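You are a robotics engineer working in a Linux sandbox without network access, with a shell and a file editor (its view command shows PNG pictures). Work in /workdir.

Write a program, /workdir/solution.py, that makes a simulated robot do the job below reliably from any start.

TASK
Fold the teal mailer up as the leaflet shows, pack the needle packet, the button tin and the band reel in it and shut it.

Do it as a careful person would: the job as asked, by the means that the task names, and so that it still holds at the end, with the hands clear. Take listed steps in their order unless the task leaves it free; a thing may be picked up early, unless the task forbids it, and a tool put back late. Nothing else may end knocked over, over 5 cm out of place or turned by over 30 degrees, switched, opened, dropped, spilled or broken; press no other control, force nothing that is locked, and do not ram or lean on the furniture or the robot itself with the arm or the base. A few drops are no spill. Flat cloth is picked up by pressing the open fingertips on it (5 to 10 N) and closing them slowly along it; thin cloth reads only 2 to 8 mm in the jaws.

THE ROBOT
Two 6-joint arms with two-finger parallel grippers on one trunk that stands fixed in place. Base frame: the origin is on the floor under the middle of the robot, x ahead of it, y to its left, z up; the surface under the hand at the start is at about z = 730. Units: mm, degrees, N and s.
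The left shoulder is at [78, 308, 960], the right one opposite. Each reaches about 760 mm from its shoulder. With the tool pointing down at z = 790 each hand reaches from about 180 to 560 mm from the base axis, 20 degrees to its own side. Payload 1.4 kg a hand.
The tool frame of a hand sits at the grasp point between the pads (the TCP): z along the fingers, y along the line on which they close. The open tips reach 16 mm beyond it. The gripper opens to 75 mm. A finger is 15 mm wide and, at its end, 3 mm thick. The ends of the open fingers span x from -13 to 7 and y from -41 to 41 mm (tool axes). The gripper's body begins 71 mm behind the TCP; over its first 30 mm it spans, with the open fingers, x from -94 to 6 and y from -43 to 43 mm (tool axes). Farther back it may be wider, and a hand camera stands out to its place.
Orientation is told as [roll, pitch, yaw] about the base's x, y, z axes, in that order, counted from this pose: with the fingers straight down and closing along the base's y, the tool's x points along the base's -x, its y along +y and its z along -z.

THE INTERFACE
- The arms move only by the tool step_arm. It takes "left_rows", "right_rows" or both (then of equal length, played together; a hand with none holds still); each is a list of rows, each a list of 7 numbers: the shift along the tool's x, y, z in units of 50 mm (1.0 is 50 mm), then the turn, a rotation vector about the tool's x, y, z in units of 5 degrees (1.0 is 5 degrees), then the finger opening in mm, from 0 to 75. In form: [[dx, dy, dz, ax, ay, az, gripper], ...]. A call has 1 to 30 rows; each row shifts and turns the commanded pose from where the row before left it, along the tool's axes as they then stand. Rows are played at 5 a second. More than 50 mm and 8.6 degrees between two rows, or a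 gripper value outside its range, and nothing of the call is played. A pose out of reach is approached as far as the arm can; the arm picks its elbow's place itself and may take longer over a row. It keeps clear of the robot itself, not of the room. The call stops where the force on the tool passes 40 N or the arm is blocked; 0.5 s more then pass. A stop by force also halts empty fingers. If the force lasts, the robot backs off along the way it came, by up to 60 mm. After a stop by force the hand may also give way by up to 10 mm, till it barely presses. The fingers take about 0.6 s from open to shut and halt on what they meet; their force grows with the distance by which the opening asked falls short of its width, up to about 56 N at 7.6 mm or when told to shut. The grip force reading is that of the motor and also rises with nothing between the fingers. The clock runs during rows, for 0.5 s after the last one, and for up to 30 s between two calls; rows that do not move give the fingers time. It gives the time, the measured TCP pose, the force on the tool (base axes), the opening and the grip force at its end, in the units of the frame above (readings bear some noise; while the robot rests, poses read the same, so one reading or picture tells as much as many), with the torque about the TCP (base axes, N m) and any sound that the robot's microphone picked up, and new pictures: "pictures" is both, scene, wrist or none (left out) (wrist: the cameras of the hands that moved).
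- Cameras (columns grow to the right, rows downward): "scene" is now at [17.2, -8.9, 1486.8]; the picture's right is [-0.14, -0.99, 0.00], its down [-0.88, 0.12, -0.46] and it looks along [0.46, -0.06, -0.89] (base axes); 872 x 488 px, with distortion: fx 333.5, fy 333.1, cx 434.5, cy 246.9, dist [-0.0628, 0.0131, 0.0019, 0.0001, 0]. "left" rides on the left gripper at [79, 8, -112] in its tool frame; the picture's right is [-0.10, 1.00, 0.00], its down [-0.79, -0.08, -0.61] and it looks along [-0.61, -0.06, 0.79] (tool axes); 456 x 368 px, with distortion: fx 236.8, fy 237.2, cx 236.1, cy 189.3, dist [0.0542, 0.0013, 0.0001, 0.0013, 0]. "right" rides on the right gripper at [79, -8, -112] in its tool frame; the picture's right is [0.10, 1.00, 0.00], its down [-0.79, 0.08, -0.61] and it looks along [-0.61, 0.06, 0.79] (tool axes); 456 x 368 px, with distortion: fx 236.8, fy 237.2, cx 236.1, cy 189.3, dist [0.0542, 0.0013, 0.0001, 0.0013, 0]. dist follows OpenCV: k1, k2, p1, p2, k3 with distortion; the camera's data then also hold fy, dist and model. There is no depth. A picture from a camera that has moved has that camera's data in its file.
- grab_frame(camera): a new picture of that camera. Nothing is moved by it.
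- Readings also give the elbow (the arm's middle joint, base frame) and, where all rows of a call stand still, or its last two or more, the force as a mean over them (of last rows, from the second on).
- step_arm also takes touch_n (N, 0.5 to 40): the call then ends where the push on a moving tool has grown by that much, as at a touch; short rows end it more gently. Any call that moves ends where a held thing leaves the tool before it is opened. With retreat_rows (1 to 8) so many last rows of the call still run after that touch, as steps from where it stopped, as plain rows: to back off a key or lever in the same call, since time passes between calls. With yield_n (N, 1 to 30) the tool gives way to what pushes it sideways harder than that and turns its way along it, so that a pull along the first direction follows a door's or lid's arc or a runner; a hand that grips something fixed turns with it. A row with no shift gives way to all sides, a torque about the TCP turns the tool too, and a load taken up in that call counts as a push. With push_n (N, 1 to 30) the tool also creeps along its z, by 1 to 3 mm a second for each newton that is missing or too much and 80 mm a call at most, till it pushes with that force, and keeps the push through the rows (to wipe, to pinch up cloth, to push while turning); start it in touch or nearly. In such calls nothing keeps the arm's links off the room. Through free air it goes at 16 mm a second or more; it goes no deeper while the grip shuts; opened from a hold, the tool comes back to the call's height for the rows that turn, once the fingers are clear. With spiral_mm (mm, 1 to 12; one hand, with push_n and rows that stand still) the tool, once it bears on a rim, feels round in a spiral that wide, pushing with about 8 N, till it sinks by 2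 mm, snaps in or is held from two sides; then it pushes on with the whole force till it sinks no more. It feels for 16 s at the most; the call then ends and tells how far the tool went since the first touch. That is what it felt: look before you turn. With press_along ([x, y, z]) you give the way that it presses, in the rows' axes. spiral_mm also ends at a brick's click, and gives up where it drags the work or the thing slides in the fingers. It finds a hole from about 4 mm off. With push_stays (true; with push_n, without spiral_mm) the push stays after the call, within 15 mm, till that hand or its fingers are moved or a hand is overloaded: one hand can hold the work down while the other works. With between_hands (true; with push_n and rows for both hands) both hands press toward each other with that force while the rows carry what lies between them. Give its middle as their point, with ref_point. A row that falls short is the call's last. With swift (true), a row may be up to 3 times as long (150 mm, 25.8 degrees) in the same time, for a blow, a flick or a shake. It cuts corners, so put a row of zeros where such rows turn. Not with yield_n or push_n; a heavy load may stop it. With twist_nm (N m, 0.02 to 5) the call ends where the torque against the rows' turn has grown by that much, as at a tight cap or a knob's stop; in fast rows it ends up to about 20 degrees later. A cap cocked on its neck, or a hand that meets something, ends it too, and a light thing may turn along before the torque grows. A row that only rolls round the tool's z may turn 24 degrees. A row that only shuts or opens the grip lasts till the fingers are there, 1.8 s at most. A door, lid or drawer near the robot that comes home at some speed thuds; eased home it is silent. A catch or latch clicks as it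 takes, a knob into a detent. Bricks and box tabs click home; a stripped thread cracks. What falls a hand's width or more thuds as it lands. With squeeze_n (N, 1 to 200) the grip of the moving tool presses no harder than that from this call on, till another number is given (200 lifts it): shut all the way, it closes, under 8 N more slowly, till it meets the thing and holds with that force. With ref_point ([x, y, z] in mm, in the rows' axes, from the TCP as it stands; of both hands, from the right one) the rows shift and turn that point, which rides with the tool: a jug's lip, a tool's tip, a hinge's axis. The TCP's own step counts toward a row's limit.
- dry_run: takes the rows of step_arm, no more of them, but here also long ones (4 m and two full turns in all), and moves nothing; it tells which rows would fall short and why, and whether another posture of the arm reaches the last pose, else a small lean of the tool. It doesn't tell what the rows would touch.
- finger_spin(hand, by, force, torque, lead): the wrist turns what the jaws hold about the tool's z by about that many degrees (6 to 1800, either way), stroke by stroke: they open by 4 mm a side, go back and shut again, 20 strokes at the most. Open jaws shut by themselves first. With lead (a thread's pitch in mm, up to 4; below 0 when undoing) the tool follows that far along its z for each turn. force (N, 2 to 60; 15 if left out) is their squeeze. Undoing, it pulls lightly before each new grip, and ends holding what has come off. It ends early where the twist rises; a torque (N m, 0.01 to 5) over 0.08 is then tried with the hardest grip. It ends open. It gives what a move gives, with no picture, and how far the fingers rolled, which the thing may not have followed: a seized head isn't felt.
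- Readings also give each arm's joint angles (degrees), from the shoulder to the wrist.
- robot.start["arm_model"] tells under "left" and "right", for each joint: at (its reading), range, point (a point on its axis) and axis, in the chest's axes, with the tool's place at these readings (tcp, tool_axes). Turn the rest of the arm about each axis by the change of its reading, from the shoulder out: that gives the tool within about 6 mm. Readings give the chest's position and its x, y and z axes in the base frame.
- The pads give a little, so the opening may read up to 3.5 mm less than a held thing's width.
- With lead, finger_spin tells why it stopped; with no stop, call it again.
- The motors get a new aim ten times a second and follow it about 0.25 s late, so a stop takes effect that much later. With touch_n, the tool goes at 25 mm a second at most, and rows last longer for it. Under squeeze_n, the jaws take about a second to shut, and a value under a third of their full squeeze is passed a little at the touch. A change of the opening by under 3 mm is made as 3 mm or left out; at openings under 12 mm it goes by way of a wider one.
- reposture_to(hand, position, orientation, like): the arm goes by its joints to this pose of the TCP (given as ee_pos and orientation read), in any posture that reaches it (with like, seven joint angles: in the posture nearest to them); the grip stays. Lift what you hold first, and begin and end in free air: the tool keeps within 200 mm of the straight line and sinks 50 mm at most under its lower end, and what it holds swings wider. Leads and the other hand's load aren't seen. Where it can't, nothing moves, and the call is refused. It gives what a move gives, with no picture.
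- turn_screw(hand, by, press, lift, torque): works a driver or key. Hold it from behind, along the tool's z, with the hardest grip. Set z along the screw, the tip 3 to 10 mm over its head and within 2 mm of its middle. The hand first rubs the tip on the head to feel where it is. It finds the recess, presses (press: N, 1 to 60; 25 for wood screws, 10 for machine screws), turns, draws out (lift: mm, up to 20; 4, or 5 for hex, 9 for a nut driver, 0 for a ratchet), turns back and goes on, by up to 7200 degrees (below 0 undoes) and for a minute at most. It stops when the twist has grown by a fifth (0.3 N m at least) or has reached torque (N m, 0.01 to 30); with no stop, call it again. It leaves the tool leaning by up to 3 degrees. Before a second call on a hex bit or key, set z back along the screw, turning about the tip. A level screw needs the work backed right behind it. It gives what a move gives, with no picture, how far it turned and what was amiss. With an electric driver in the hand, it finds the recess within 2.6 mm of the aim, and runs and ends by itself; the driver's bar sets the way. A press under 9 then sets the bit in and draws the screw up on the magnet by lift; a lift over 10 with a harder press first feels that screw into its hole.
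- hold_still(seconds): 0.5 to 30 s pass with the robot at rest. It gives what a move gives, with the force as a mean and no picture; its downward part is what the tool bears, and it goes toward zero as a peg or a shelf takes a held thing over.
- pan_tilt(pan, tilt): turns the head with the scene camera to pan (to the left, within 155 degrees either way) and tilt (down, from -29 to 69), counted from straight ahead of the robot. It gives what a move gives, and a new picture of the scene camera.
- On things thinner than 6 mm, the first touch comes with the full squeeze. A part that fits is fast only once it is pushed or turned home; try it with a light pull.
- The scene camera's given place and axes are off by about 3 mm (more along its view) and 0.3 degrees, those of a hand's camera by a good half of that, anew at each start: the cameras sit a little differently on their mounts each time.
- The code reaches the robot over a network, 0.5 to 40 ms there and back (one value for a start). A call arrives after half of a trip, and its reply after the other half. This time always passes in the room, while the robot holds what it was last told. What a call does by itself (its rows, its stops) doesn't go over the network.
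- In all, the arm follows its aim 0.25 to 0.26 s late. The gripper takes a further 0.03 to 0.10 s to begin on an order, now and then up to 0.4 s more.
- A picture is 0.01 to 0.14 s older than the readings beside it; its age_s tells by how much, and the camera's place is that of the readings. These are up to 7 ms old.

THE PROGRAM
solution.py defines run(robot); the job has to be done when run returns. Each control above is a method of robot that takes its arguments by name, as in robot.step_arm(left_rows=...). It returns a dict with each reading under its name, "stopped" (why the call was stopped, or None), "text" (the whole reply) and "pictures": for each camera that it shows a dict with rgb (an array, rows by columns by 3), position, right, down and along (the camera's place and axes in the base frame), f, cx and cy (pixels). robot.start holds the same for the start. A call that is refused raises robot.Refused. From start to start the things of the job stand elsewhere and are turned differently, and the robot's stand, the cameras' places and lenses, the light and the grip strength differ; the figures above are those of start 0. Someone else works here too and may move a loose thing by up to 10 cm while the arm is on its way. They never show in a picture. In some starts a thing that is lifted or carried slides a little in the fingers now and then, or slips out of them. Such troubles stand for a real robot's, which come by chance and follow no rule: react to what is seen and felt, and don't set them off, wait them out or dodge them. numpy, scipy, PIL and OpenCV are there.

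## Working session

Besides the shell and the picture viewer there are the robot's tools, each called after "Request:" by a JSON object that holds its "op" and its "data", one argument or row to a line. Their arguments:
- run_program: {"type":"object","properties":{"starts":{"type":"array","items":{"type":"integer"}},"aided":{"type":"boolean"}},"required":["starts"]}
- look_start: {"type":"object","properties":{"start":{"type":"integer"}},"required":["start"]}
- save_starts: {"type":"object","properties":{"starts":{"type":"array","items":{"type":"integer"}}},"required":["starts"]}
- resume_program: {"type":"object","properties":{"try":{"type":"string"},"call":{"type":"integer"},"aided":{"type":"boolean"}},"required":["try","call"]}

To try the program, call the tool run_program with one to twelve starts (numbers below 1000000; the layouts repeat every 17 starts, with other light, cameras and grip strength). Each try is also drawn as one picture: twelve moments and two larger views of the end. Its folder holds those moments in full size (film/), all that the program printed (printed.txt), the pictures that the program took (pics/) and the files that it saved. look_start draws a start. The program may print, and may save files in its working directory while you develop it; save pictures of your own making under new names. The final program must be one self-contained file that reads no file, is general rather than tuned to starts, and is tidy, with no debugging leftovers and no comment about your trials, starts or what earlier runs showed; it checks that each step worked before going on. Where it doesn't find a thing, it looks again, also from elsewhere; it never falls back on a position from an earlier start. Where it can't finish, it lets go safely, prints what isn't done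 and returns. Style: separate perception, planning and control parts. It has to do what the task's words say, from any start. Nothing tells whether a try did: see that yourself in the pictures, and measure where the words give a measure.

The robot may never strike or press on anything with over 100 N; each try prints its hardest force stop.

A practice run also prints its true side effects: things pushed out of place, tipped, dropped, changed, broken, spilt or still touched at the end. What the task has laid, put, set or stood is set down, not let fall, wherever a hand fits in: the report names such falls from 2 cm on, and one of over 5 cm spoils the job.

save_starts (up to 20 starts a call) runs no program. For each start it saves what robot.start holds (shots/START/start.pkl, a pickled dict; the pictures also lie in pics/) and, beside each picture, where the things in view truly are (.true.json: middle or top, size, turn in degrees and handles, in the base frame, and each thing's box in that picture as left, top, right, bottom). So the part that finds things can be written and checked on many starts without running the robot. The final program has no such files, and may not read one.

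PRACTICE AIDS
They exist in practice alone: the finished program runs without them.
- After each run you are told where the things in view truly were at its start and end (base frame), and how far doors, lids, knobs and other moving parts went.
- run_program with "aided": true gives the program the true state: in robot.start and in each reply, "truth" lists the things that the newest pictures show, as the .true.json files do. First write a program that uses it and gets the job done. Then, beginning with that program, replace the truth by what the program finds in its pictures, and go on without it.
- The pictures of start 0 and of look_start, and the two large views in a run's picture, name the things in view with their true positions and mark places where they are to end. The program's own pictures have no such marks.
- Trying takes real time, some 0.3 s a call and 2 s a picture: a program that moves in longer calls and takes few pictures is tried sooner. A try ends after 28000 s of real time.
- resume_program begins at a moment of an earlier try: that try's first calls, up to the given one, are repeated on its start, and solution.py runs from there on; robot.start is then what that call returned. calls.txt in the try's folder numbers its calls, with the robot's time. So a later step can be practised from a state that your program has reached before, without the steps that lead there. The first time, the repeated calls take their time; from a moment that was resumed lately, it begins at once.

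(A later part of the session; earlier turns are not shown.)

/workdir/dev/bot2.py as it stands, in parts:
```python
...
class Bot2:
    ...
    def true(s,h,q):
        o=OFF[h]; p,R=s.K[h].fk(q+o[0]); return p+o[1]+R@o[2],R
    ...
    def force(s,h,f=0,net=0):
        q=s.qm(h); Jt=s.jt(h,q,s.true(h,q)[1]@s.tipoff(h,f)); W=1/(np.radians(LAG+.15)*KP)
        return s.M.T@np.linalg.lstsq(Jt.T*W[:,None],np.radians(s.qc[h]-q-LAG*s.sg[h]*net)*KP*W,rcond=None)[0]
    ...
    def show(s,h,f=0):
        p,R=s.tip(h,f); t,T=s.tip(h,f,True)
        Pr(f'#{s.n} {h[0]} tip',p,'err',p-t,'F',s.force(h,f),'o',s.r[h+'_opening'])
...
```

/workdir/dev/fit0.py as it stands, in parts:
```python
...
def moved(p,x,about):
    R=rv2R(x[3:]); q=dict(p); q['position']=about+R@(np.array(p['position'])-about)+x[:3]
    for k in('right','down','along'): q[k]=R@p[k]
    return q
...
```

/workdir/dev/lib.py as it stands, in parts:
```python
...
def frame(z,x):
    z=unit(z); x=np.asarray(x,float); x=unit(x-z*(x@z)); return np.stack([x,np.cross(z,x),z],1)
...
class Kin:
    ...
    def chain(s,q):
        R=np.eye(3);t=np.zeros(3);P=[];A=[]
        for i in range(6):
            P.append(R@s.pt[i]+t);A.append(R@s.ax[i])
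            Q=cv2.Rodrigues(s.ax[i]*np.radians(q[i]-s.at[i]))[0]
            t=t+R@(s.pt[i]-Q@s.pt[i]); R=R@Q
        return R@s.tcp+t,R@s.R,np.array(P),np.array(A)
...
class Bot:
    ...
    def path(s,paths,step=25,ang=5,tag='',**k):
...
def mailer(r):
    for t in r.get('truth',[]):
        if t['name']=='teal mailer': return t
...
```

View /tmp/a.png

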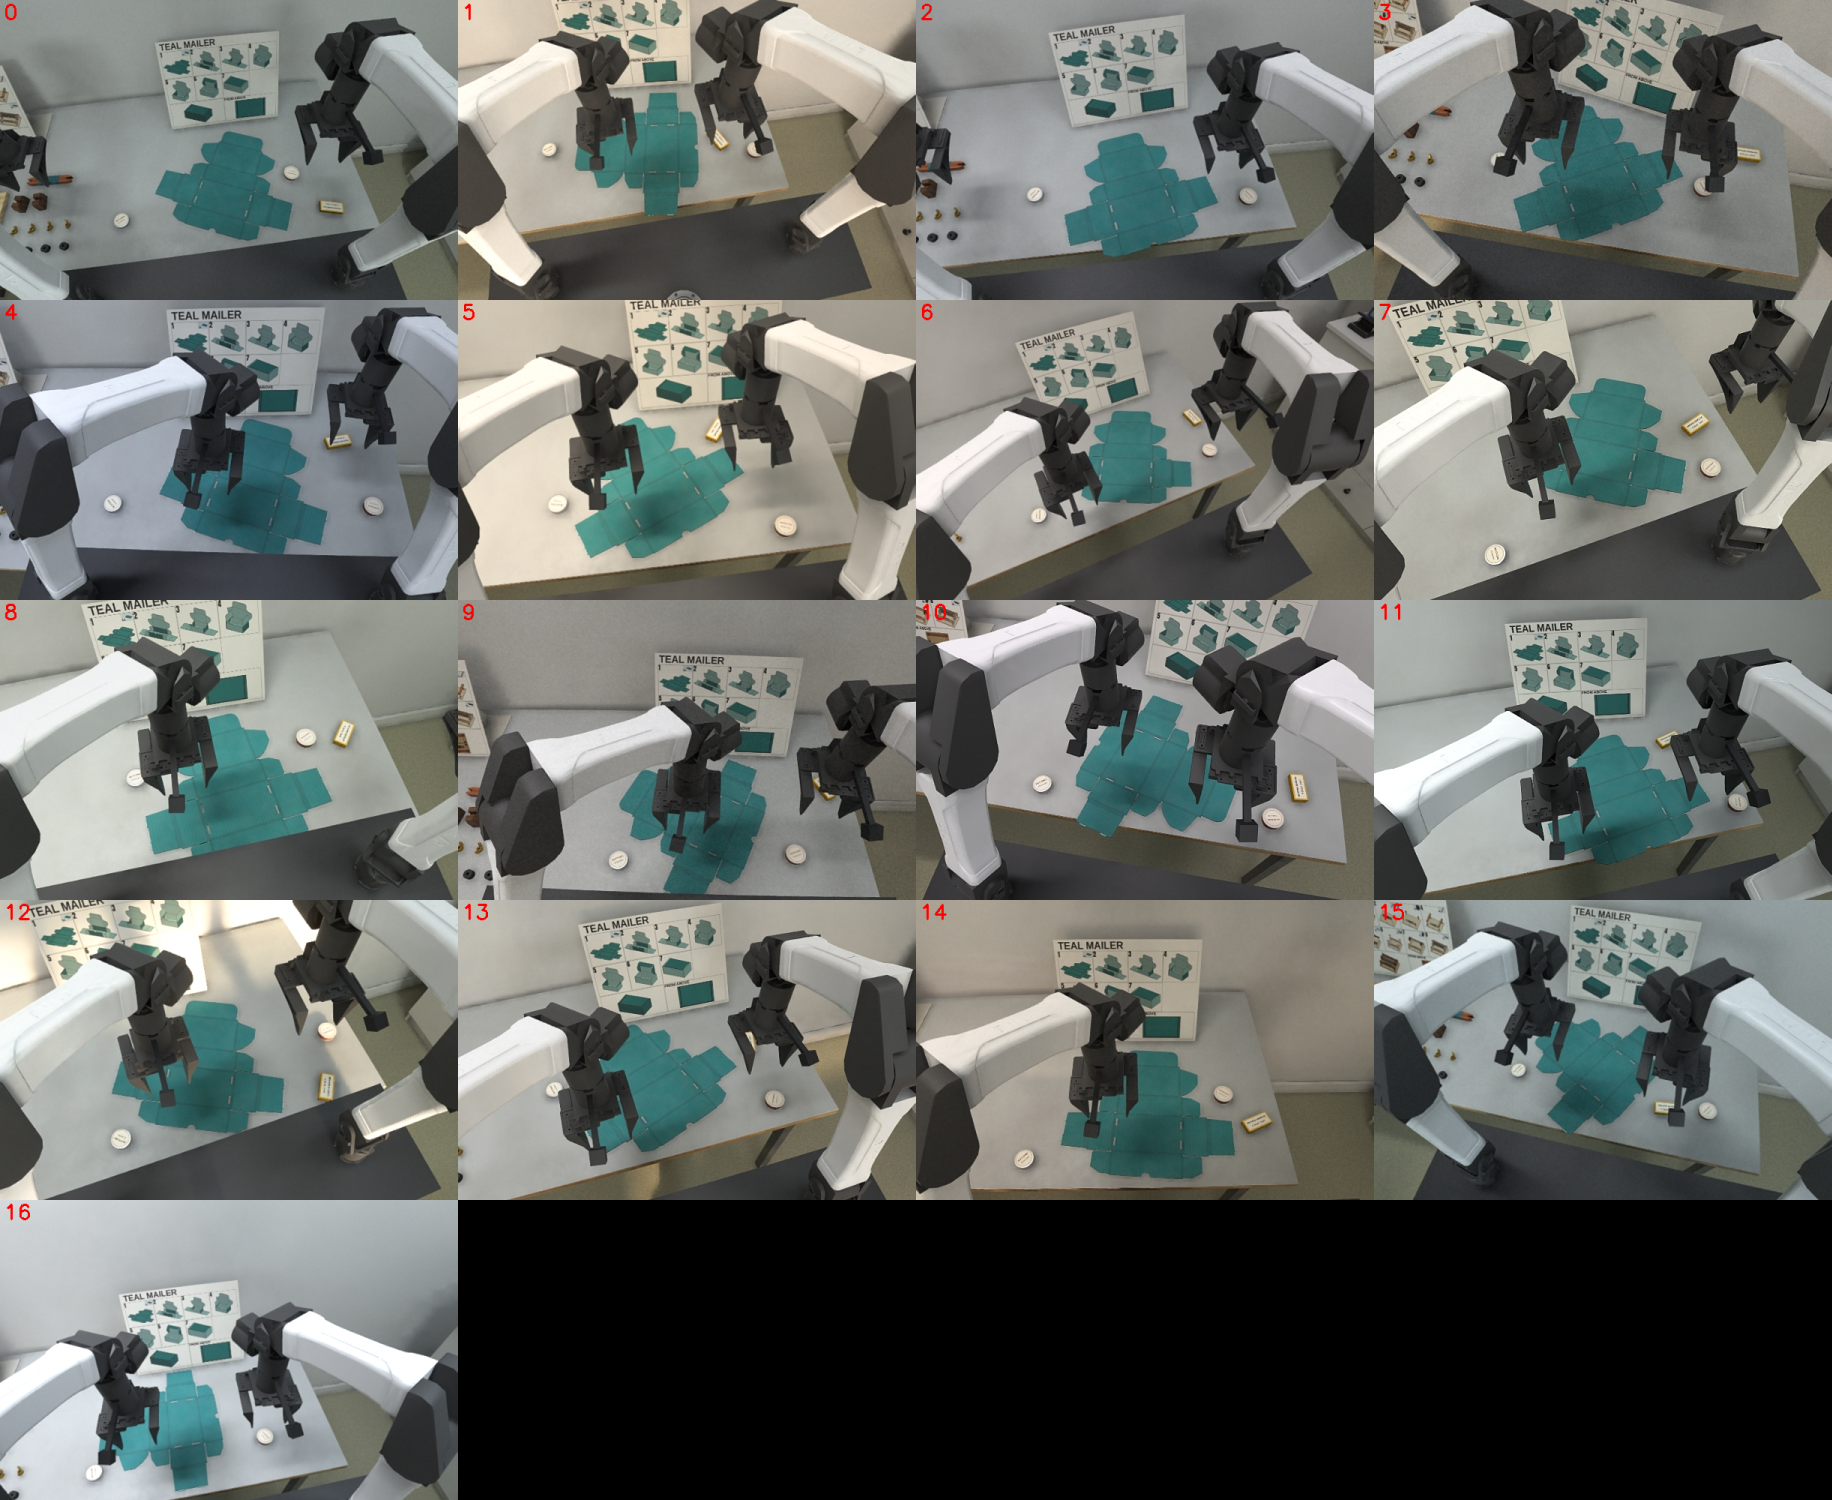

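```bash
mkdir -p /workdir/src && cd /workdir && cat > src/a_geometry.py <<'EOF'
"""Fold the teal mailer, pack the three things into it and shut it.

Parts: geometry (card and arm models), perception (model fits to pictures, arm
calibration), control (soft-joint motion), planning (where things go), skills and the job.
Units are mm, degrees and N.  The mailer's frame has X along its front wall, Y toward
the lid and Z up from the table; a side is +1 (right) or -1 (left).
"""
import itertools

import cv2
import numpy as np
from scipy.optimize import least_squares

# ----------------------------------------------------------------------------- geometry

TABLE = 730.0
X, Y, Z = np.eye(3)
NO_FORCE = np.zeros(3)
LEFT, RIGHT = -1, 1
SIDES = (LEFT, RIGHT)
NAME = {LEFT: "left", RIGHT: "right"}


class Failed(Exception):
    """A step did not give what it should."""


def rot(vector):
    """Rotation matrix of a rotation vector in degrees."""
    return cv2.Rodrigues(np.radians(np.asarray(vector, float)))[0]


def rot_vector(matrix):
    """Rotation vector in degrees of a rotation matrix."""
    sine = np.array([matrix[2, 1] - matrix[1, 2], matrix[0, 2] - matrix[2, 0], matrix[1, 0] - matrix[0, 1]]) / 2
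    if np.trace(matrix) > 2.99:
        return np.degrees(sine * (1 + sine @ sine / 6))
    return np.degrees(cv2.Rodrigues(np.ascontiguousarray(matrix))[0].ravel())


def norm(vector):
    return float(np.linalg.norm(vector))


def unit(vector):
    return np.asarray(vector, float) / norm(vector)


def wrap(angle, period=360.0):
    return (angle + period / 2) % period - period / 2


def at(side, x, y, z):
    """A point or vector given for the right side, mirrored for the left."""
    return np.array([side * x, y, z], float)


FINGERS_DOWN = np.diag([-1.0, 1.0, -1.0])


def aim(side, heading, tilt, roll=0.0, lean=0.0):
    """Tool axes in the mailer's frame, given for the right hand and mirrored for the left.

    The fingers are tilted from straight down toward the heading (0 is +Y, 90 is inward).
    """
    return (rot(Z * (side * heading + 90)) @ rot(-Y * tilt) @ rot(X * side * lean)
            @ FINGERS_DOWN @ rot(Z * side * roll))


def _panels():
    """name: (parent, a point of the crease, outward direction, convex outline) of the flat blank."""
    def both(half):
        return half + [(-x, y) for x, y in half[::-1]]

    panels = {
        "base": (None, (0, 0), (1, 0), both([(93, -54), (93, 54)])),
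        "front": ("base", (0, -54), (0, -1), both([(90, -117), (90, -54)])),
        "back": ("base", (0, 54), (0, 1), both([(90, 54), (90, 117)])),
        "lid": ("back", (0, 117), (0, 1), both([(82, 117), (82, 221.5)])),
        "tuck": ("lid", (0, 221.5), (0, 1),
                 both([(76.5, 221.5), (76.5, 255), (74, 265), (68, 272.5), (58, 276.5), (50, 277)])),
    }
    ear = [(90, 57), (135, 57), (139, 61), (139, 98.5), (113, 113), (90, 114.5)]
    right = {
        "front ear": ("front", 90, [(x, -y) for x, y in ear]),
        "back ear": ("back", 90, ear),
        "wing": ("lid", 82, [(82, 119.5), (95, 122.5), (105, 128.5), (120, 143), (134.5, 163), (134.5, 196),
                             (82, 214.5)]),
        "outer": ("base", 93, [(93, -54.3), (156, -54.3), (156, 54.3), (93, 54.3)]),
        "top": ("outer", 156, [(156, -50.5), (163, -50.5), (163, 50.5), (156, 50.5)]),
        "inner": ("top", 163, [(163, -50.5), (222.3, -47.5), (222.3, 47.5), (163, 50.5)]),
    }
    for side in SIDES:
        for name, (parent, crease, outline) in right.items():
            parent = part(side, parent) if parent in right else parent
            panels[part(side, name)] = (parent, (side * crease, 0), (side, 0), [(side * x, y) for x, y in outline])
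    return panels


def part(side, name):
    return f"{NAME[side]} {name}"


PANELS = _panels()
HALF_CARD = 1.5
THUMB_NOTCH = 11.0


def panel_frames(folds):
    """name: (R, t) taking flat coordinates (height from mid-card) to the mailer's frame."""
    frames = {}
    for name, (parent, crease, outward, _) in PANELS.items():
        if parent is None:
            frames[name] = (np.eye(3), Z * HALF_CARD)
            continue
        turn = rot(np.array([outward[1], -outward[0], 0]) * folds.get(name, 0.0))
        crease = np.array([*crease, 0.0])
        R, t = frames[parent]
        frames[name] = (R @ turn, t + R @ (crease - turn @ crease))
    return frames


def on(folds, name, x, y, out=0.0):
    """Flat point (x, y) of a panel, `out` mm from mid-card toward the outside, in the mailer's frame."""
    R, t = panel_frames(folds)[name]
    return R @ [x, y, -out] + t


class Mailer:
    """What is believed of the mailer: its pose in the base frame and the angles of its creases."""

    POSE = ("x", "y", "z", "roll", "pitch", "yaw")

    def __init__(self, **values):
        self.values = {"x": 0.0, "y": 0.0, "z": TABLE, "roll": 0.0, "pitch": 0.0, "yaw": 0.0, **values}
        v = self.values
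        self.origin = np.array([v["x"], v["y"], v["z"]], float)
        self.yaw = v["yaw"]
        self.axes = rot(Z * v["yaw"]) @ rot([v["roll"], v["pitch"], 0.0])
        self.folds = {name: angle for name, angle in v.items() if name not in self.POSE}

    def __getitem__(self, name):
        return self.values.get(name, 0.0)

    def but(self, changes=None, **more):
        return Mailer(**{**self.values, **(changes or {}), **more})

    def world(self, points):
        return np.asarray(points, float) @ self.axes.T + self.origin

    def local(self, points):
        return (np.asarray(points, float) - self.origin) @ self.axes


JOINTS = [0, 1, 3, 4, 5, 6]
WRIST_CENTRE = np.array([-44.0, 0.0, -167.0])
TIP = 16.0


class Chain:
    """Forward and inverse kinematics of one arm, from the robot's arm model."""

    def __init__(self, start, side):
        model = start["arm_model"][NAME[side]]
        chest = np.array(start["chest position"], float)
        self.side = side
        self.zero = np.array(model["at"], float)[JOINTS]
        self.range = np.array(model["range"], float)[JOINTS]
        self.points = np.array(model["point"], float)[JOINTS] + chest
        self.axes = np.array([unit(axis) for axis in np.array(model["axis"], float)[JOINTS]])
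        self.tcp = np.array(model["tcp"], float) + chest
        u, _, vt = np.linalg.svd(np.array(model["tool_axes"], float).T)
        self.tool = u @ vt

    def links(self, q):
        """TCP, tool axes, and a point and the axis of each joint."""
        R, t, points, axes = np.eye(3), np.zeros(3), [], []
        for point, axis, angle in zip(self.points, self.axes, q - self.zero):
            points.append(R @ point + t)
            axes.append(R @ axis)
            turn = rot(axis * angle)
            t = t + R @ (point - turn @ point)
            R = R @ turn
        return R @ self.tcp + t, R @ self.tool, np.array(points), np.array(axes)

    def pose(self, q):
        return self.links(q)[:2]

    def solve(self, p, R, seed=None):
        """Joint angles for a TCP pose, near the seed or in the usual posture, and the error left."""
        if seed is None:
            wrist = p + R @ WRIST_CENTRE - self.points[0]
            seed = [self.side * np.degrees(np.arctan2(wrist[1], wrist[0])), 30, 70, 30, 90, 0]
        q = np.array(seed, float)
        for _ in range(60):
            p_now, R_now, points, axes = self.links(q)
            error = np.r_[p - p_now, 3 * rot_vector(R @ R_now.T)]
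            if np.abs(error).max() < 0.02:
                break
            jacobian = np.vstack([np.radians(np.cross(axes, p_now - points)).T, 3 * axes.T])
            step = np.linalg.solve(jacobian.T @ jacobian + 1e-3 * np.eye(6), jacobian.T @ error)
            q += step * min(1.0, 20 / np.abs(step).max())
        return q, norm(error)

    def margin(self, q):
        """Degrees to the nearest joint limit."""
        return float(np.minimum(q - self.range[:, 0], self.range[:, 1] - q).min())

    def gravity(self, q):
        """Torque in N m that the arm's own weight puts on each joint."""
        _, R, points, axes = self.links(q)
        masses = [(1, 1.3, (points[1] + points[2]) / 2), (2, 1.0, (points[2] + points[3]) / 2),
                  (3, 0.45, points[3]), (4, 0.4, points[4]), (5, 0.75, points[5] + R[:, 2] * 50)]
        torque = np.zeros(6)
        for link, mass, centre in masses:
            arms, ax = centre - points[:link + 1], axes[:link + 1]
            torque[:link + 1] += 9.81e-3 * mass * (arms[:, 0] * ax[:, 1] - arms[:, 1] * ax[:, 0])
        return torque

    def spheres(self, q, opening):
        """Centres and radii of spheres that roughly fill the arm; the first four are the finger ends."""
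        p, R, points, axes = self.links(q)
        finger = [(0, 12, 3), (-2, -4, 4), (-16, -6, 3), (-2, -25, 7), (-30, -25, 6), (-4, -52, 11),
                  (-45, -50, 11), (-86, -62, 11)]
        hand = [(x, f * (opening / 2 + r), z, r) for x, z, r in finger for f in (-1, 1)]
        hand += [(x, y, -80, 12) for x in (-80, -44, -6) for y in (-31, 31)]
        hand += [(-44, 0, z, 31) for z in (-95, -125, -155, -185)]
        hand += [(79, -8 * self.side, -112, 17), (50, 0, -112, 8), (20, 0, -112, 8)]
        hand = np.array(hand, float)
        wrist = p + R @ WRIST_CENTRE
        ahead = unit(points[4] - wrist)
        up = np.cross(axes[3], ahead)
        up *= np.sign(up @ (points[3] - wrist))
        arm = [(*(wrist + ahead * 45), 31), (*(wrist + ahead * 68), 31), (*(wrist + ahead * 50 + up * 40), 28)]
        arm += [(*(points[3] + axes[3] * a), 33) for a in (-15, 15)]
        arm += [(*(points[2] + (points[3] - points[2]) * u), 38) for u in (0.8, 0.6, 0.4, 0.2)]
        arm = np.array(arm)
        return np.vstack([hand[:, :3] @ R.T + p, arm[:, :3]]), np.r_[hand[:, 3], arm[:, 3]]
EOF
cat > src/b_perception.py <<'EOF'


# --------------------------------------------------------------------------- perception

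class View:
    """An undistorted picture with its camera, and a map of how teal each pixel is."""

    def __init__(self, picture, position=None, axes=None):
        self.K = np.array([[picture["f"], 0, picture["cx"]], [0, picture.get("fy", picture["f"]), picture["cy"]],
                           [0, 0, 1.0]])
        self.position = np.array(picture["position"], float) if position is None else position
        self.axes = camera_axes(picture) if axes is None else axes
        rgb = np.asarray(picture["rgb"], np.float32)
        self.size = rgb.shape[1], rgb.shape[0]
        maps = cv2.initUndistortRectifyMap(self.K, np.array(picture.get("dist", [0] * 5), float), None, self.K,
                                           self.size, cv2.CV_32FC1)
        self.rgb = cv2.remap(rgb, *maps, cv2.INTER_CUBIC).clip(0, 255)
        self.clear = cv2.erode(cv2.remap(np.ones(rgb.shape[:2], np.uint8), *maps, cv2.INTER_NEAREST),
                               np.ones((5, 5), np.uint8), borderValue=0)
        smooth = cv2.GaussianBlur(self.rgb, (0, 0), 0.5)
        cyan = (smooth[..., 1] + smooth[..., 2]) / 2
        chroma = cyan - smooth[..., 0]
        purity = ((chroma / (cyan + smooth[..., 0] + 10) - 0.06) / 0.3).clip(0, 1)
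        nearby = cv2.dilate(chroma * (purity > 0.7), np.ones((5, 5), np.uint8))
        self.teal = np.maximum(purity ** 2, np.where(nearby > 15, chroma / np.maximum(nearby, 15), 0).clip(0, 1))

    def in_camera(self, points):
        return (np.asarray(points, float) - self.position) @ self.axes

    def pixels(self, in_camera):
        image = in_camera @ self.K.T
        return image[..., :2] / np.maximum(image[..., 2:], 1e-3)

    def project(self, points):
        return self.pixels(self.in_camera(points))

    def on_plane(self, pixel, height):
        ray = self.axes @ np.linalg.solve(self.K, [*pixel, 1.0])
        return self.position + ray * (height - self.position[2]) / ray[2]

    def hide(self, centres, radii):
        """Mark what lies behind these spheres as unseen."""
        centres = self.in_camera(centres)
        for centre, pixel, radius in zip(centres, self.pixels(centres), radii):
            if centre[2] > radius + 10 and np.abs(pixel).max() < 3000:
                size = self.K[0, 0] * radius * norm(centre) / centre[2] ** 2
                cv2.circle(self.clear, tuple(int(round(c)) for c in pixel), int(size + 1), 0, -1)

    def hide_hull(self, points):
        """Mark what lies behind the convex hull of these points as unseen."""
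        hull = cv2.convexHull(self.project(points).clip(-3000, 3000).astype(np.int32))
        cv2.fillConvexPoly(self.clear, hull, 0)

    def from_above(self, image, height, grid):
        """The image laid out on a level plane; rows run along the base's x, columns along its y."""
        pixels = self.project(np.dstack([*grid, np.full_like(grid[0], height)])).astype(np.float32)
        return cv2.remap(image.astype(np.float32), pixels[..., 0], pixels[..., 1], cv2.INTER_LINEAR)


def camera_axes(picture):
    u, _, vt = np.linalg.svd(np.array([picture["right"], picture["down"], picture["along"]], float).T)
    return u @ vt


def _outline_pieces(length=6.0):
    """Short pieces of all panel outlines: panel number, both ends, and whether the card is cut there."""
    creases = {name: [PANELS[name][1:3]] * (PANELS[name][0] is not None)
               + [child[1:3] for child in PANELS.values() if child[0] == name] for name in PANELS}
    pieces = []
    for number, (name, (_, _, _, outline)) in enumerate(PANELS.items()):
        outline = np.array(outline, float)
        for a, b in zip(outline, np.roll(outline, -1, 0)):
            ends = np.linspace(a, b, max(1, round(norm(b - a) / length)) + 1)
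            cut = not any(abs((a - p) @ d) + abs((b - p) @ d) < 0.1 for p, d in creases[name])
            pieces += [(number, *p, 0, *q, 0, cut) for p, q in zip(ends, ends[1:])
                       if not (name == "front" and cut and abs(p[0] + q[0]) / 2 < THUMB_NOTCH)]
    pieces = np.array(pieces, float)
    return pieces[:, 0].astype(int), pieces[:, 1:4], pieces[:, 4:7], pieces[:, 7] > 0


PIECE_PANEL, PIECE_START, PIECE_END, PIECE_CUT = _outline_pieces()
PANEL_NAMES = list(PANELS)
OUTLINES = [np.c_[np.array(panel[3], float), np.zeros(len(panel[3]))] for panel in PANELS.values()]


def panels_in_camera(view, mailer):
    """Axes and origins of all panels in the camera's frame."""
    frames = list(panel_frames(mailer.folds).values())
    return (view.axes.T @ mailer.axes @ np.array([R for R, _ in frames]),
            view.in_camera(mailer.world([t for _, t in frames])))


def place_pieces(frames, flat):
    return np.einsum("nij,nj->ni", frames[0][PIECE_PANEL], flat) + frames[1][PIECE_PANEL]


def unhidden(frames, points):
    """Which of the pieces' points (camera frame) no other panel covers."""
    seen = points[:, 2] > 30
    for number, (R, t, outline) in enumerate(zip(*frames, OUTLINES)):
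        share = (t @ R[:, 2]) / (points @ R[:, 2] + 1e-9)
        hit = (points * share[:, None] - t) @ R[:, :2]
        edges = np.roll(outline, -1, 0) - outline
        sides = hit @ np.array([-edges[:, 1], edges[:, 0]]) - (outline[:, 1] * edges[:, 0] - outline[:, 0] * edges[:, 1])
        inside = (sides > 0).all(1) | (sides < 0).all(1)
        seen &= ~(inside & (share > 0) & ((1 - share) * points[:, 2] > 2.5) & (PIECE_PANEL != number))
    return seen


def clip_near(polygon, near=25.0):
    kept = []
    for a, b in zip(polygon, np.roll(polygon, -1, 0)):
        if a[2] > near:
            kept.append(a)
        if (a[2] > near) != (b[2] > near):
            kept.append(a + (b - a) * (near - a[2]) / (b[2] - a[2]))
    return np.array(kept)


def draw_mailer(view, mailer, zoom=3):
    """The teal map the mailer would give, each piece's lift to its near face, and which pieces show."""
    frames = panels_in_camera(view, mailer)
    facing = -HALF_CARD * np.sign(np.einsum("ni,ni->n", frames[0][:, :, 2], frames[1]))
    canvas = np.zeros((view.size[1] * zoom, view.size[0] * zoom), np.uint8)

    def fill(polygon, value):
        corners = ((view.pixels(polygon) + 0.5) * zoom - 0.5).clip(-20000, 20000)
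        cv2.fillConvexPoly(canvas, (corners * 16).round().astype(np.int32), value, shift=4)

    for R, t, outline, lift in zip(*frames, OUTLINES, facing):
        for face in (lift, 0.0):
            polygon = clip_near((outline + Z * face) @ R.T + t)
            if len(polygon) > 2:
                fill(polygon, 255)
    lift = facing[PIECE_PANEL, None] * Z
    middle = (PIECE_START + PIECE_END) / 2
    seen = unhidden(frames, place_pieces(frames, middle + lift))
    quads = np.stack([place_pieces(frames, flat) for flat in
                      (PIECE_START + lift, PIECE_END + lift, PIECE_END - lift, PIECE_START - lift)], 1)
    outward = np.cross(PIECE_END - PIECE_START, Z)
    outward *= np.sign(np.einsum("ni,ni->n", outward, middle - np.array([o.mean(0) for o in OUTLINES])[PIECE_PANEL]))[:, None]
    toward = np.einsum("ni,ni->n", place_pieces(frames, middle + outward) - quads.mean(1), quads.mean(1)) < 0
    for quad in quads[seen & PIECE_CUT & toward]:
        fill(quad, 0)
    return cv2.resize(canvas, view.size, interpolation=cv2.INTER_AREA).astype(np.float32) / 255, lift, seen


class Edges:
    """The mailer's visible edges, each sought in the picture along its normal within `reach` pixels."""

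    def __init__(self, view, mailer, reach):
        self.view = view
        drawn, lift, seen = draw_mailer(view, mailer)
        self.flat = (PIECE_START + PIECE_END) / 2 + lift
        frames = panels_in_camera(view, mailer)
        pixel = view.pixels(place_pieces(frames, self.flat))
        along = view.pixels(place_pieces(frames, PIECE_END + lift)) - pixel
        length = np.linalg.norm(along, axis=1, keepdims=True) + 1e-9
        self.normal = along[:, ::-1] * [1, -1] / length
        step = max(0.5, reach / 10)
        half, shifts = 6, int(round(reach / step))

        def profiles(image, count, blur=0.0):
            image = cv2.GaussianBlur(image, (0, 0), blur) if blur else image
            spots = pixel[:, None] + np.arange(-count, count + 1)[:, None] * step * self.normal[:, None]
            spots = spots.clip(-9999, 9999).astype(np.float32)
            return cv2.remap(image, spots[..., 0], spots[..., 1], cv2.INTER_LINEAR)

        expected = profiles(drawn, half, np.hypot(0.7, step * 0.7))
        expected -= expected.mean(1, keepdims=True)
        power = (expected ** 2).sum(1)
        windows = np.lib.stride_tricks.sliding_window_view
        found = windows(profiles(view.teal, half + shifts, step * 0.7), 2 * half + 1, 1)
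        found = found - found.mean(2, keepdims=True)
        product = np.einsum("nsk,nk->ns", found, expected)
        match = product / np.sqrt((power[:, None] + 1e-6) * ((found ** 2).sum(2) + 0.08 * power[:, None] + 0.01))
        clear = windows(profiles(view.clear.astype(np.float32), half + shifts), 2 * half + 1, 1)[..., 2:-2].min(2) > 0.5
        best = (np.where(clear, match, -1) - 0.08 * np.linspace(-1, 1, 2 * shifts + 1) ** 2).argmax(1)
        inner = best.clip(1, 2 * shifts - 1)
        before, peak, after = (match[np.arange(len(best)), inner + k] for k in (-1, 0, 1))
        self.shift = (inner - shifts + (0.5 * (after - before) / np.maximum(2 * peak - before - after, 1e-3))
                      .clip(-1, 1)) * step
        self.target = pixel + self.shift[:, None] * self.normal
        self.expected = seen & (power > 0.06) & clear[:, shifts] & (length[:, 0] > 0.4)
        self.found = self.expected & (peak > 0.7) & (best == inner)
        self.weight = np.sqrt((power * length[:, 0]).clip(0, 1))[self.found]

    def misses(self, mailer):
        """How many pixels each edge that was found lies from where this mailer would have it."""
        pixel = self.view.pixels(place_pieces(panels_in_camera(self.view, mailer), self.flat))
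        return ((pixel - self.target) * self.normal).sum(1)[self.found]

    def agreement(self, names=None, within=1.2):
        """How many edge pieces (of these panels) should show, and the share of them that does."""
        chosen = self.expected & np.isin(PIECE_PANEL, [PANEL_NAMES.index(n) for n in names or PANEL_NAMES])
        return int(chosen.sum()), (chosen & self.found & (np.abs(self.shift) < within)).sum() / max(1, chosen.sum())


def fit_mailer(view, mailer, spread, reaches=(8, 4, 2.5, 2.5)):
    """Refine the values named in `spread` (name: prior deviation); gives the mailer, edges and information."""
    names, sigma = list(spread), np.array(list(spread.values()), float)
    prior = np.array([mailer[name] for name in names])
    values, information = prior.copy(), np.diag(sigma ** -2)

    def with_values(v):
        return mailer.but(dict(zip(names, v)))

    for reach in reaches:
        edges = Edges(view, with_values(values), reach)
        if edges.found.sum() < 8:
            break
        misses = edges.misses(with_values(values))
        slope = np.array([edges.misses(with_values(values + d)) - misses for d in 0.1 * np.eye(len(names))]).T / 0.1
        step = np.zeros(len(names))
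        for scale in reach * np.array([1.0, 0.5, 0.3, 0.2, 0.2]):
            weight = (edges.weight / (1 + ((misses + slope @ step) / scale) ** 2) / max(0.5, reach / 5)) ** 2
            information = slope.T @ (slope * weight[:, None]) + np.diag(sigma ** -2)
            step = -np.linalg.solve(information, slope.T @ (weight * misses) + (values - prior) / sigma ** 2)
        values = values + step
    fitted = with_values(values)
    return fitted, Edges(view, fitted, 2.5), information


def table_grid(cell):
    return np.meshgrid(np.arange(60.0, 900, cell), np.arange(-640.0, 640, cell), indexing="ij")


def search_mailer(view, mailer, turns, distance, cell=5.0):
    """The pose, within a distance and these turns of the given one, whose outline fits the teal best."""
    grid = table_grid(cell)
    seen = view.from_above((2 * view.teal - 1) * view.clear, TABLE, grid)
    reach = int(distance / cell)
    seen = cv2.copyMakeBorder(seen, reach, reach, reach, reach, cv2.BORDER_CONSTANT, value=0)
    best = (-np.inf, mailer)
    for turn in turns:
        turned = mailer.but(yaw=mailer.yaw + turn)
        drawn = view.from_above(draw_mailer(view, turned, 1)[0], TABLE, grid)
        _, score, _, (column, row) = cv2.minMaxLoc(cv2.matchTemplate(seen, drawn, cv2.TM_CCORR))
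        if score > best[0]:
            best = (score, turned.but(x=mailer["x"] + (row - reach) * cell, y=mailer["y"] + (column - reach) * cell))
    return best[1]
EOF
cat > dev/build.py <<'EOF'
import glob
open('/workdir/final.py','w').write(''.join(open(f).read() for f in sorted(glob.glob('/workdir/src/*.py'))))
EOF
python3 dev/build.py; cat > dev/t1.py <<'EOF'
import sys,time,json,pickle; sys.path.insert(0,'/workdir')
from final import *
np.set_printoptions(precision=1,suppress=True,linewidth=200)
for i in range(17):
    st=pickle.load(open(f'/workdir/shots/{i}/start.pkl','rb')); T={t['name']:t for t in json.load(open(f'/workdir/shots/{i}/pics/000_scene.true.json'))['things']}
    t0=time.time(); v=View(st['pictures']['scene'])
    for s in SIDES:
        c,r=Chain(st,s).spheres(np.array(st[NAME[s]+'_joint angles'])[JOINTS],75); v.hide(c,r+12)
    m=search_mailer(v,Mailer(x=400,y=0),range(-180,180,6),260); t1=time.time()
    m2,e,H=fit_mailer(v,m,dict(x=20,y=20,yaw=10,z=4)); tm=T['teal mailer']; L=T.get('mailer leaflet',{})
    print(i,np.array([m['x'],m['y'],m.yaw]),np.array([m2['x']-tm['centre'][0],m2['y']-tm['centre'][1],m2['z']-730,wrap(m2.yaw-tm['yaw'])]),np.round(e.agreement(),2),round(t1-t0,2),round(time.time()-t1,2),L.get('centre'),L.get('size'),L.get('yaw'),np.array(st['pictures']['scene']['position']),round(st['pictures']['scene']['f']))
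EOF
python3 dev/t1.py
```

```text
0 [ 360.  -40. -114.] [-3.   2.4  7.6 -0.5] [366.    0.9] 0.53 0.06 None None None [  17.2   -8.9 1486.8] 334
1 [440.   0.  -6.] [ 9.4  7.9 -5.6  0.4] [277.    0.9] 0.55 0.06 None None None [   9.1   -9.4 1480.2] 350
2 [335. -40. -78.] [-3.2 -2.   0.9 -0.8] [360.    0.9] 0.57 0.07 None None None [  17.6   -7.8 1487. ] 370
3 [385.  85. -60.] [ 0.8  0.7  3.2 -0.4] [279.    0.9] 0.56 0.06 None None None [  16.1   10.7 1486. ] 423
4 [ 330.  -25. -108.] [-6.1 -3.3  8.   0.1] [236.    0.9] 0.53 0.06 None None None [  15.6    1.9 1484.8] 401
5 [405.   5. -66.] [-0.6 -0.3  1.1 -0.7] [239.    0.9] 0.53 0.06 None None None [  19.    -8.3 1488.5] 435
6 [ 450. -150. -120.] [ 2.  -0.4 -1.5  0. ] [246.    0.9] 0.49 0.06 None None None [  12.   -26.1 1486.6] 339
7 [ 400. -150. -126.] [-7.1 -2.3  0.8 -0.4] [254.    0.9] 0.5 0.06 None None None [   9.6  -20.3 1482.8] 423
8 [ 285. -100.  -84.] [-0.5  1.5  5.5 -0. ] [262.    0.8] 0.5 0.06 None None None [  12.9  -12.7 1483.7] 439
9 [385. -70. -24.] [-1.2  1.8  1.4  0.3] [201.    0.9] 0.5 0.06 None None None [  23.4    2.2 1492.5] 398
10 [480. 115. 162.] [-2.1 -1.8 11.5 -0. ] [239.   1.] 0.51 0.06 None None None [  16.8   10.7 1486.7] 437
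11 [ 390. -170.  -84.] [ 0.3  5.2  2.8 -0.2] [208.    0.9] 0.53 0.06 None None None [  21.6  -14.7 1492.2] 415
12 [ 335.  -55. -114.] [-8.5  0.3  2.  -0.4] [260.    0.9] 0.51 0.06 None None None [   9.3  -19.7 1482.3] 412
13 [455. -85. -66.] [1.4 1.1 5.4 0. ] [193.   1.] 0.5 0.06 None None None [  19.9  -18.9 1491.5] 422
14 [370. -15. -96.] [-4.4 -5.7 -1.2 -0.8] [271.    0.9] 0.5 0.07 None None None [  24.    -1.4 1493.2] 417
15 [435.  95. -30.] [-5.6  1.4  4.   0.2] [262.    0.9] 0.53 0.07 None None None [  15.8   14.7 1486.5] 364
16 [470.  55.   0.] [-5.2  0.6  3.8 -0.6] [253.    0.9] 0.54 0.07 None None None [  26.8  -13.9 1498.1] 344
```

```bash
cd /workdir && cat > src/c_control.py <<'EOF'


# ------------------------------------------------------------------------------ control

To = collections.namedtuple("To", "tip axes opening force", defaults=(None,) * 4)
To.__doc__ = "A waypoint in the mailer's frame; what is left out stays as it was."
PAUSE = To()

STIFFNESS = np.array([80.0, 80, 80, 10, 10, 10])
FRICTION = np.array([0.17, 0.66, 0.35, 0.2, 0.3, 0.3])
TRIM_LIMIT = np.array([2.0, 2, 2, 8, 8, 8])


class Arm:
    """One arm: how it truly stands for given readings, and what it was last told."""

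    def __init__(self, start, side):
        self.side, self.name, self.chain = side, NAME[side], Chain(start, side)
        self.errors = ArmErrors()
        self.opening = 75.0
        self.read(start)
        self.restart()

    def read(self, reply):
        roll, pitch, yaw = reply[self.name + "_orientation"]
        axes = rot(Z * yaw) @ rot(Y * pitch) @ rot(X * roll) @ FINGERS_DOWN
        self.joints = self.chain.solve(np.array(reply[self.name + "_ee_pos"], float), axes,
                                       np.array(reply[self.name + "_joint angles"], float)[JOINTS])[0]
        self.gap = float(reply[self.name + "_opening"])

    def restart(self):
        """The robot's command starts afresh from where the arm stands."""
        self.goal, self.command = self.joints, self.joints
        self.slide, self.trim, self.force = np.zeros(6), np.zeros(6), NO_FORCE

    def finger(self, finger, opening=None):
        """The end of one finger (+1, -1), or the point between both (0), in tool axes."""
        return np.array([0.0, finger * ((self.opening if opening is None else opening) / 2 + 1), TIP])

    def true_pose(self, q):
        return self.errors.tool_pose(self.chain, q)

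    def reach(self, p, R, seed=None):
        """The readings at which the TCP truly has this pose."""
        q, error = self.chain.solve(p - self.errors.base, R, None if seed is None else seed + self.errors.offset)
        q = q - self.errors.joints(self.chain, q)
        if error > 1 or self.chain.margin(q) < 1.5:
            raise Failed(f"the {self.name} hand cannot reach {np.round(p)}")
        return q

    def leverage(self, q, lever):
        """Joint torques in N m per newton at a point that lies `lever` from the TCP."""
        p, _, points, axes = self.chain.links(q)
        return np.cross(axes, p + lever - points) / 1000

    def row(self, q, opening, force, lever):
        """The step_arm row that brings the soft joints to q while the point at `lever` exerts the force."""
        self.slide = np.clip(self.slide + (q - self.goal) / 0.15, -1, 1)
        command = q + self.trim + FRICTION * self.slide + np.degrees(self.leverage(q, lever) @ force / STIFFNESS)
        p, R = self.chain.pose(self.command)
        while True:
            p_next, R_next = self.chain.pose(command)
            shift, turn = R.T @ (p_next - p), rot_vector(R.T @ R_next)
            if norm(shift) < 49 and norm(turn) < 8.4:
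                break
            command = self.command + 0.9 * (command - self.command)
        self.goal, self.command, self.opening, self.force = q, command, opening, force
        return [float(v) for v in (*(shift / 50), *(turn / 5), opening)]


class Rig:
    """Both arms, moved along waypoints that are given in the mailer's frame."""

    def __init__(self, robot):
        self.robot = robot
        self.arms = {side: Arm(robot.start, side) for side in SIDES}
        self.mailer = Mailer(x=400.0, yaw=-90.0)

    def tip(self, side, finger=0, goal=False):
        """Where a fingertip is (or is meant to be), and the tool's axes, in the mailer's frame."""
        arm = self.arms[side]
        p, R = arm.true_pose(arm.goal if goal else arm.joints)
        return self.mailer.local(p + R @ arm.finger(finger)), self.mailer.axes.T @ R

    def push(self, side, finger=0):
        """The force that a fingertip exerts, from how far the joints trail their command."""
        arm = self.arms[side]
        leverage = arm.leverage(arm.joints, arm.true_pose(arm.joints)[1] @ arm.finger(finger))
        torque = np.radians(arm.command - arm.joints - FRICTION * arm.slide) * STIFFNESS
        weight = 1 / (np.radians(FRICTION + 0.15) * STIFFNESS)
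        return np.linalg.lstsq(leverage * weight[:, None], torque * weight, rcond=None)[0] @ self.mailer.axes

    def steps(self, side, path, finger, step, by_joints):
        """The path cut into rows: (joints, opening, force, lever) each."""
        arm, frame = self.arms[side], self.mailer
        tip, axes = self.tip(side, finger, goal=True)
        now, q, rows = To(tip, axes, arm.opening, arm.force @ frame.axes), arm.goal, []
        for way in path:
            way = To(*[old if new is None else np.asarray(new, float) for old, new in zip(now, way)])
            turn = rot_vector(now.axes.T @ way.axes)
            count = max(1, norm(way.tip - now.tip) / step, norm(turn) / 6.5, norm(way.force - now.force) / 1.5,
                        abs(way.opening - now.opening) / 15 * abs(finger))
            if by_joints:
                R = frame.axes @ way.axes
                q_from, q_to = q, arm.reach(frame.world(way.tip) - R @ arm.finger(finger, way.opening), R)
                count = max(count, np.abs(q_to - q_from).max() / 4.5)
            for u in np.linspace(0, 1, int(np.ceil(count - 1e-3)) + 1)[1:]:
                opening = float(now.opening + (way.opening - now.opening) * (u if finger else 1))
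                R = frame.axes @ now.axes @ rot(turn * u)
                lever = R @ arm.finger(finger, opening)
                if by_joints:
                    q = q_from + (q_to - q_from) * u
                else:
                    q = arm.reach(frame.world(now.tip + (way.tip - now.tip) * u) - lever, R, q)
                rows.append((q, opening, frame.axes @ (now.force + (way.force - now.force) * u), lever))
            now = way
        return rows

    def move(self, paths, fingers=None, step=20.0, by_joints=False, trim=None, **options):
        """Play paths (side: waypoints) together.

        `fingers` tells which fingertip the waypoints mean.  `trim` is the share of the present
        joint error to add to the command from now on; without it, earlier trim fades out.
        """
        plan = {side: self.steps(side, path, (fingers or {}).get(side, 0), step, by_joints)
                for side, path in paths.items()}
        count = max(map(len, plan.values()))
        trims = {}
        for side, rows in plan.items():
            arm = self.arms[side]
            rows += rows[-1:] * (count - len(rows))
            final = np.zeros(6) if trim is None else arm.trim + trim * (arm.goal - arm.joints)
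            trims[side] = np.linspace(arm.trim, final.clip(-TRIM_LIMIT, TRIM_LIMIT), count + 1)[1:]
        return self.play(plan, trims, options)

    def play(self, plan, trims, options, tries=3):
        count = len(next(iter(plan.values())))
        for first in range(0, count, 30):
            rows = {}
            for side, steps in plan.items():
                arm, rows[NAME[side] + "_rows"] = self.arms[side], []
                for index in range(first, min(count, first + 30)):
                    arm.trim = trims[side][index]
                    rows[NAME[side] + "_rows"].append(arm.row(*steps[index]))
            reply = self.take(self.robot.step_arm(**rows, **options))
            short = [arm for arm in self.arms.values() if any(key.startswith(arm.name + " hand") for key in reply)]
            if reply["stopped"] or short:
                return self.after_stop(reply, plan, trims, options, first, short, tries)
        return reply

    def after_stop(self, reply, plan, trims, options, first, short, tries):
        """A grip that slid along the card ends a call too: then go on from there.  Other stops fail."""
        resting = {side: (arm.goal, arm.opening, arm.force, arm.true_pose(arm.goal)[1] @ arm.finger(0))
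                   for side, arm in self.arms.items() if side not in plan}
        for arm in self.arms.values() if reply["stopped"] else short:
            arm.restart()
        if short or "left the tool" not in reply["stopped"] or not tries:
            raise Failed(reply["stopped"] or f"the {short[0].name} hand fell short")
        apart = sum(np.array([norm(step[0] - self.arms[side].joints) for step in steps[first:first + 30]])
                    for side, steps in plan.items())
        first += int(apart.argmin())
        plan = {side: steps[first:first + 1] * 2 + steps[first:] for side, steps in plan.items()}
        count = len(next(iter(plan.values())))
        plan.update({side: [step] * count for side, step in resting.items()})
        return self.play(plan, {side: np.zeros((count, 6)) for side in plan}, options, tries - 1)

    def go(self, side, *path, finger=0, **options):
        return self.move({side: path}, {side: finger}, **options)

    def fly(self, side, *path, **options):
        """Go through free air, by the joints."""
        return self.go(side, *path, step=35.0, by_joints=True, **options)

    def wait(self, seconds):
        return self.take(self.robot.hold_still(seconds=seconds))

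    def take(self, reply):
        for arm in self.arms.values():
            arm.read(reply)
        return reply
EOF
sed -i 's/^import itertools$/import collections\nimport itertools/' src/a_geometry.py
cat > src/b_zcal.py <<'EOF'


class ArmErrors:
    """How an arm's true pose differs from its readings."""

    def __init__(self):
        self.offset, self.base = np.zeros(6), np.zeros(3)

    def joints(self, chain, q):
        return self.offset

    def tool_pose(self, chain, q):
        p, R = chain.pose(q + self.joints(chain, q))
        return p + self.base, R
EOF
python3 dev/build.py
cat > dev/harness.py <<'EOF'
"""dev only: records every robot call"""
import sys,pickle,traceback,builtins,time; sys.path.insert(0,'/workdir')
import numpy as np
np.set_printoptions(precision=1,suppress=True,linewidth=200)
_f=[None]
def Pr(*a):
    if _f[0] is None: _f[0]=open('out.txt','w')
    builtins.print(*a,file=_f[0],flush=True)
class Tap:
    def __init__(s,robot,n=0): s.rb=robot; s.start=robot.start; s.Refused=robot.Refused; s.log=[]; s.n=n; s.note=None
    def __getattr__(s,name):
        def call(**k):
            r=getattr(s.rb,name)(**k); s.n+=1
            s.log.append(dict(n=s.n,call=name,r={a:b for a,b in r.items() if a!='text'},note=s.note(name,k,r) if s.note else None)); return r
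        return call
    def save(s): pickle.dump(dict(start=s.start,log=s.log),open('log.pkl','wb'))
EOF
cat > dev/calposes.py <<'EOF'
import sys,pickle; sys.path.insert(0,'/workdir')
from final import *
CAM=np.array([79.,0,-112]); ALONG=unit([-.61,0,.79])
def body_clear(C,r):
    d=np.stack([C[:,0]-165,C[:,2]-845],1); a=np.linalg.norm(np.maximum(d,0),axis=1)+np.minimum(d.max(1),0)-r
    b=np.where(C[:,2]<1010,np.hypot(C[:,0]-60,np.abs(C[:,1])-300)-r-45,999); b[-4:]=999
    return min(a.min()-8,b.min()-15,(np.hypot(C[:,0],C[:,1])-r-40).min(),(570-C[:,0]-r+(C[:,2]-730)*.3).min(),(C[:,2]-r-760).min())
def poses(rig,s,target,n,seed):
    rng=np.random.default_rng(seed); out=[]; arm=rig.arms[s]; F=rig.mailer
    while len(out)<n:
        R=F.axes@aim(s,rng.uniform(-20,125),rng.uniform(0,62),rng.uniform(-95,135),rng.uniform(-10,10)); d=R@ALONG
        if d[2]>-.45: continue
        cam=target+np.r_[rng.uniform(-70,70,2),0]-d*rng.uniform(210,330); p=cam-R@CAM
        try: q=arm.reach(p,R)
        except Failed: continue
        C,r=arm.chain.spheres(q,75)
        if arm.chain.margin(q)<8 or body_clear(C,r)<10 or q[2]<30 or (s*C[:,1]).max()>170 or p[2]>950: continue
        out.append((q,To(F.local(p+R[:,2]*16),F.axes.T@R,75)))
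    path=[]; q=arm.goal
    while out:
        i=np.argmin([np.abs(o[0]-q).max() for o in out]); q,w=out.pop(i); path.append(w)
    return path
EOF
cat > solution.py <<'EOF'
import sys; sys.path.insert(0,'/workdir/dev')
from harness import *
from calposes import *
def run(robot):
    tap=Tap(robot); rig=Rig(tap)
    tap.note=lambda n,k,r:{s:dict(goal=a.goal,command=a.command,slide=a.slide) for s,a in rig.arms.items()}
    try:
        home=lambda s:To(at(s,400,-60,230),aim(s,0,10),75)
        rig.move({s:[home(s)] for s in SIDES},by_joints=True,step=35)
        v=View(tap.pan_tilt(pan=0,tilt=62)['pictures']['scene'])
        m=search_mailer(v,Mailer(x=400,y=0),range(-180,180,6),260); m,e,H=fit_mailer(v,m,dict(x=20,y=20,yaw=10)); Pr(m.values)
        for s in SIDES:
            for w in poses(rig,s,m.world([0,50,0]),22,5):
                rig.fly(s,To(w.tip+Z*25,w.axes),w,PAUSE,pictures='wrist')
            rig.fly(s,home(s))
        tap.grab_frame(camera='scene')
    except Exception: Pr(traceback.format_exc()[-700:])
    finally: tap.save()
EOF
cat > dev/stub2.py <<'EOF'
import sys,os,pickle; sys.path.insert(0,'/workdir/dev'); sys.path.insert(0,'/workdir')
from final import *
from scipy.spatial.transform import Rotation as Rot
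class Stub:
    stub=1
    class Refused(Exception): pass
    def __init__(s,start):
        s.start=start; s.r=dict(start); s.n=0; s.t=0; s.arms={h:Arm(start,h) for h in SIDES}
    def step_arm(s,**k):
        r=dict(s.r); s.n+=1
        for a in s.arms.values():
            q=a.joints; p,R=a.chain.pose(q); rows=k.get(a.name+'_rows',[])
            for w in rows:
                w=np.array(w)
                if norm(w[:3])>1 or norm(w[3:6])*5>8.6 or not 0<=w[6]<=75: raise s.Refused(f'call {s.n} {w}')
                p=p+R@w[:3]*50; R=R@rot(w[3:6]*5); r[a.name+'_opening']=w[6]; q=a.chain.solve(p,R,q)[0]
            a.joints=q; r[a.name+'_ee_pos']=list(p); r[a.name+'_orientation']=list(Rot.from_matrix(R@FINGERS_DOWN).as_euler('xyz',degrees=True)); r[a.name+'_joint angles']=np.insert(q,2,0)
        s.t+=.5+.2*max(len(k.get(h+'_rows',[])) for h in NAME.values()); r['time']=s.t; s.r=r; return r
    def grab_frame(s,**k): return s.r
    hold_still=pan_tilt=grab_frame
if __name__=='__main__':
    os.makedirs('/tmp/stub',exist_ok=True); os.chdir('/tmp/stub'); import solution
    for a in sys.argv[1:]:
        s=Stub(pickle.load(open(f'/workdir/shots/{int(a)%17}/start.pkl','rb'))); solution.run(s); print(a,s.n,s.t)
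    print(open('out.txt').read()[-1500:])
EOF
time python3 dev/stub2.py 0 2 12 14
```

```text
0 47 120.10000000000001
2 47 124.5
12 48 122.8
14 47 119.90000000000002
{'x': np.float64(360.34739814317464), 'y': np.float64(-38.57897265016364), 'z': 730.0, 'roll': 0.0, 'pitch': 0.0, 'yaw': np.float64(-114.53321640682555)}
{'x': np.float64(336.23660867770536), 'y': np.float64(-39.10916204466176), 'z': 730.0, 'roll': 0.0, 'pitch': 0.0, 'yaw': np.float64(-79.79312135755411)}
{'x': np.float64(340.0412592246892), 'y': np.float64(-52.184858063562814), 'z': 730.0, 'roll': 0.0, 'pitch': 0.0, 'yaw': np.float64(-116.34017562644999)}
{'x': np.float64(367.92092386372144), 'y': np.float64(-17.632773929120408), 'z': 730.0, 'roll': 0.0, 'pitch': 0.0, 'yaw': np.float64(-94.76035850276571)}

real	0m5.733s
user	0m5.573s
sys	0m0.199s
```

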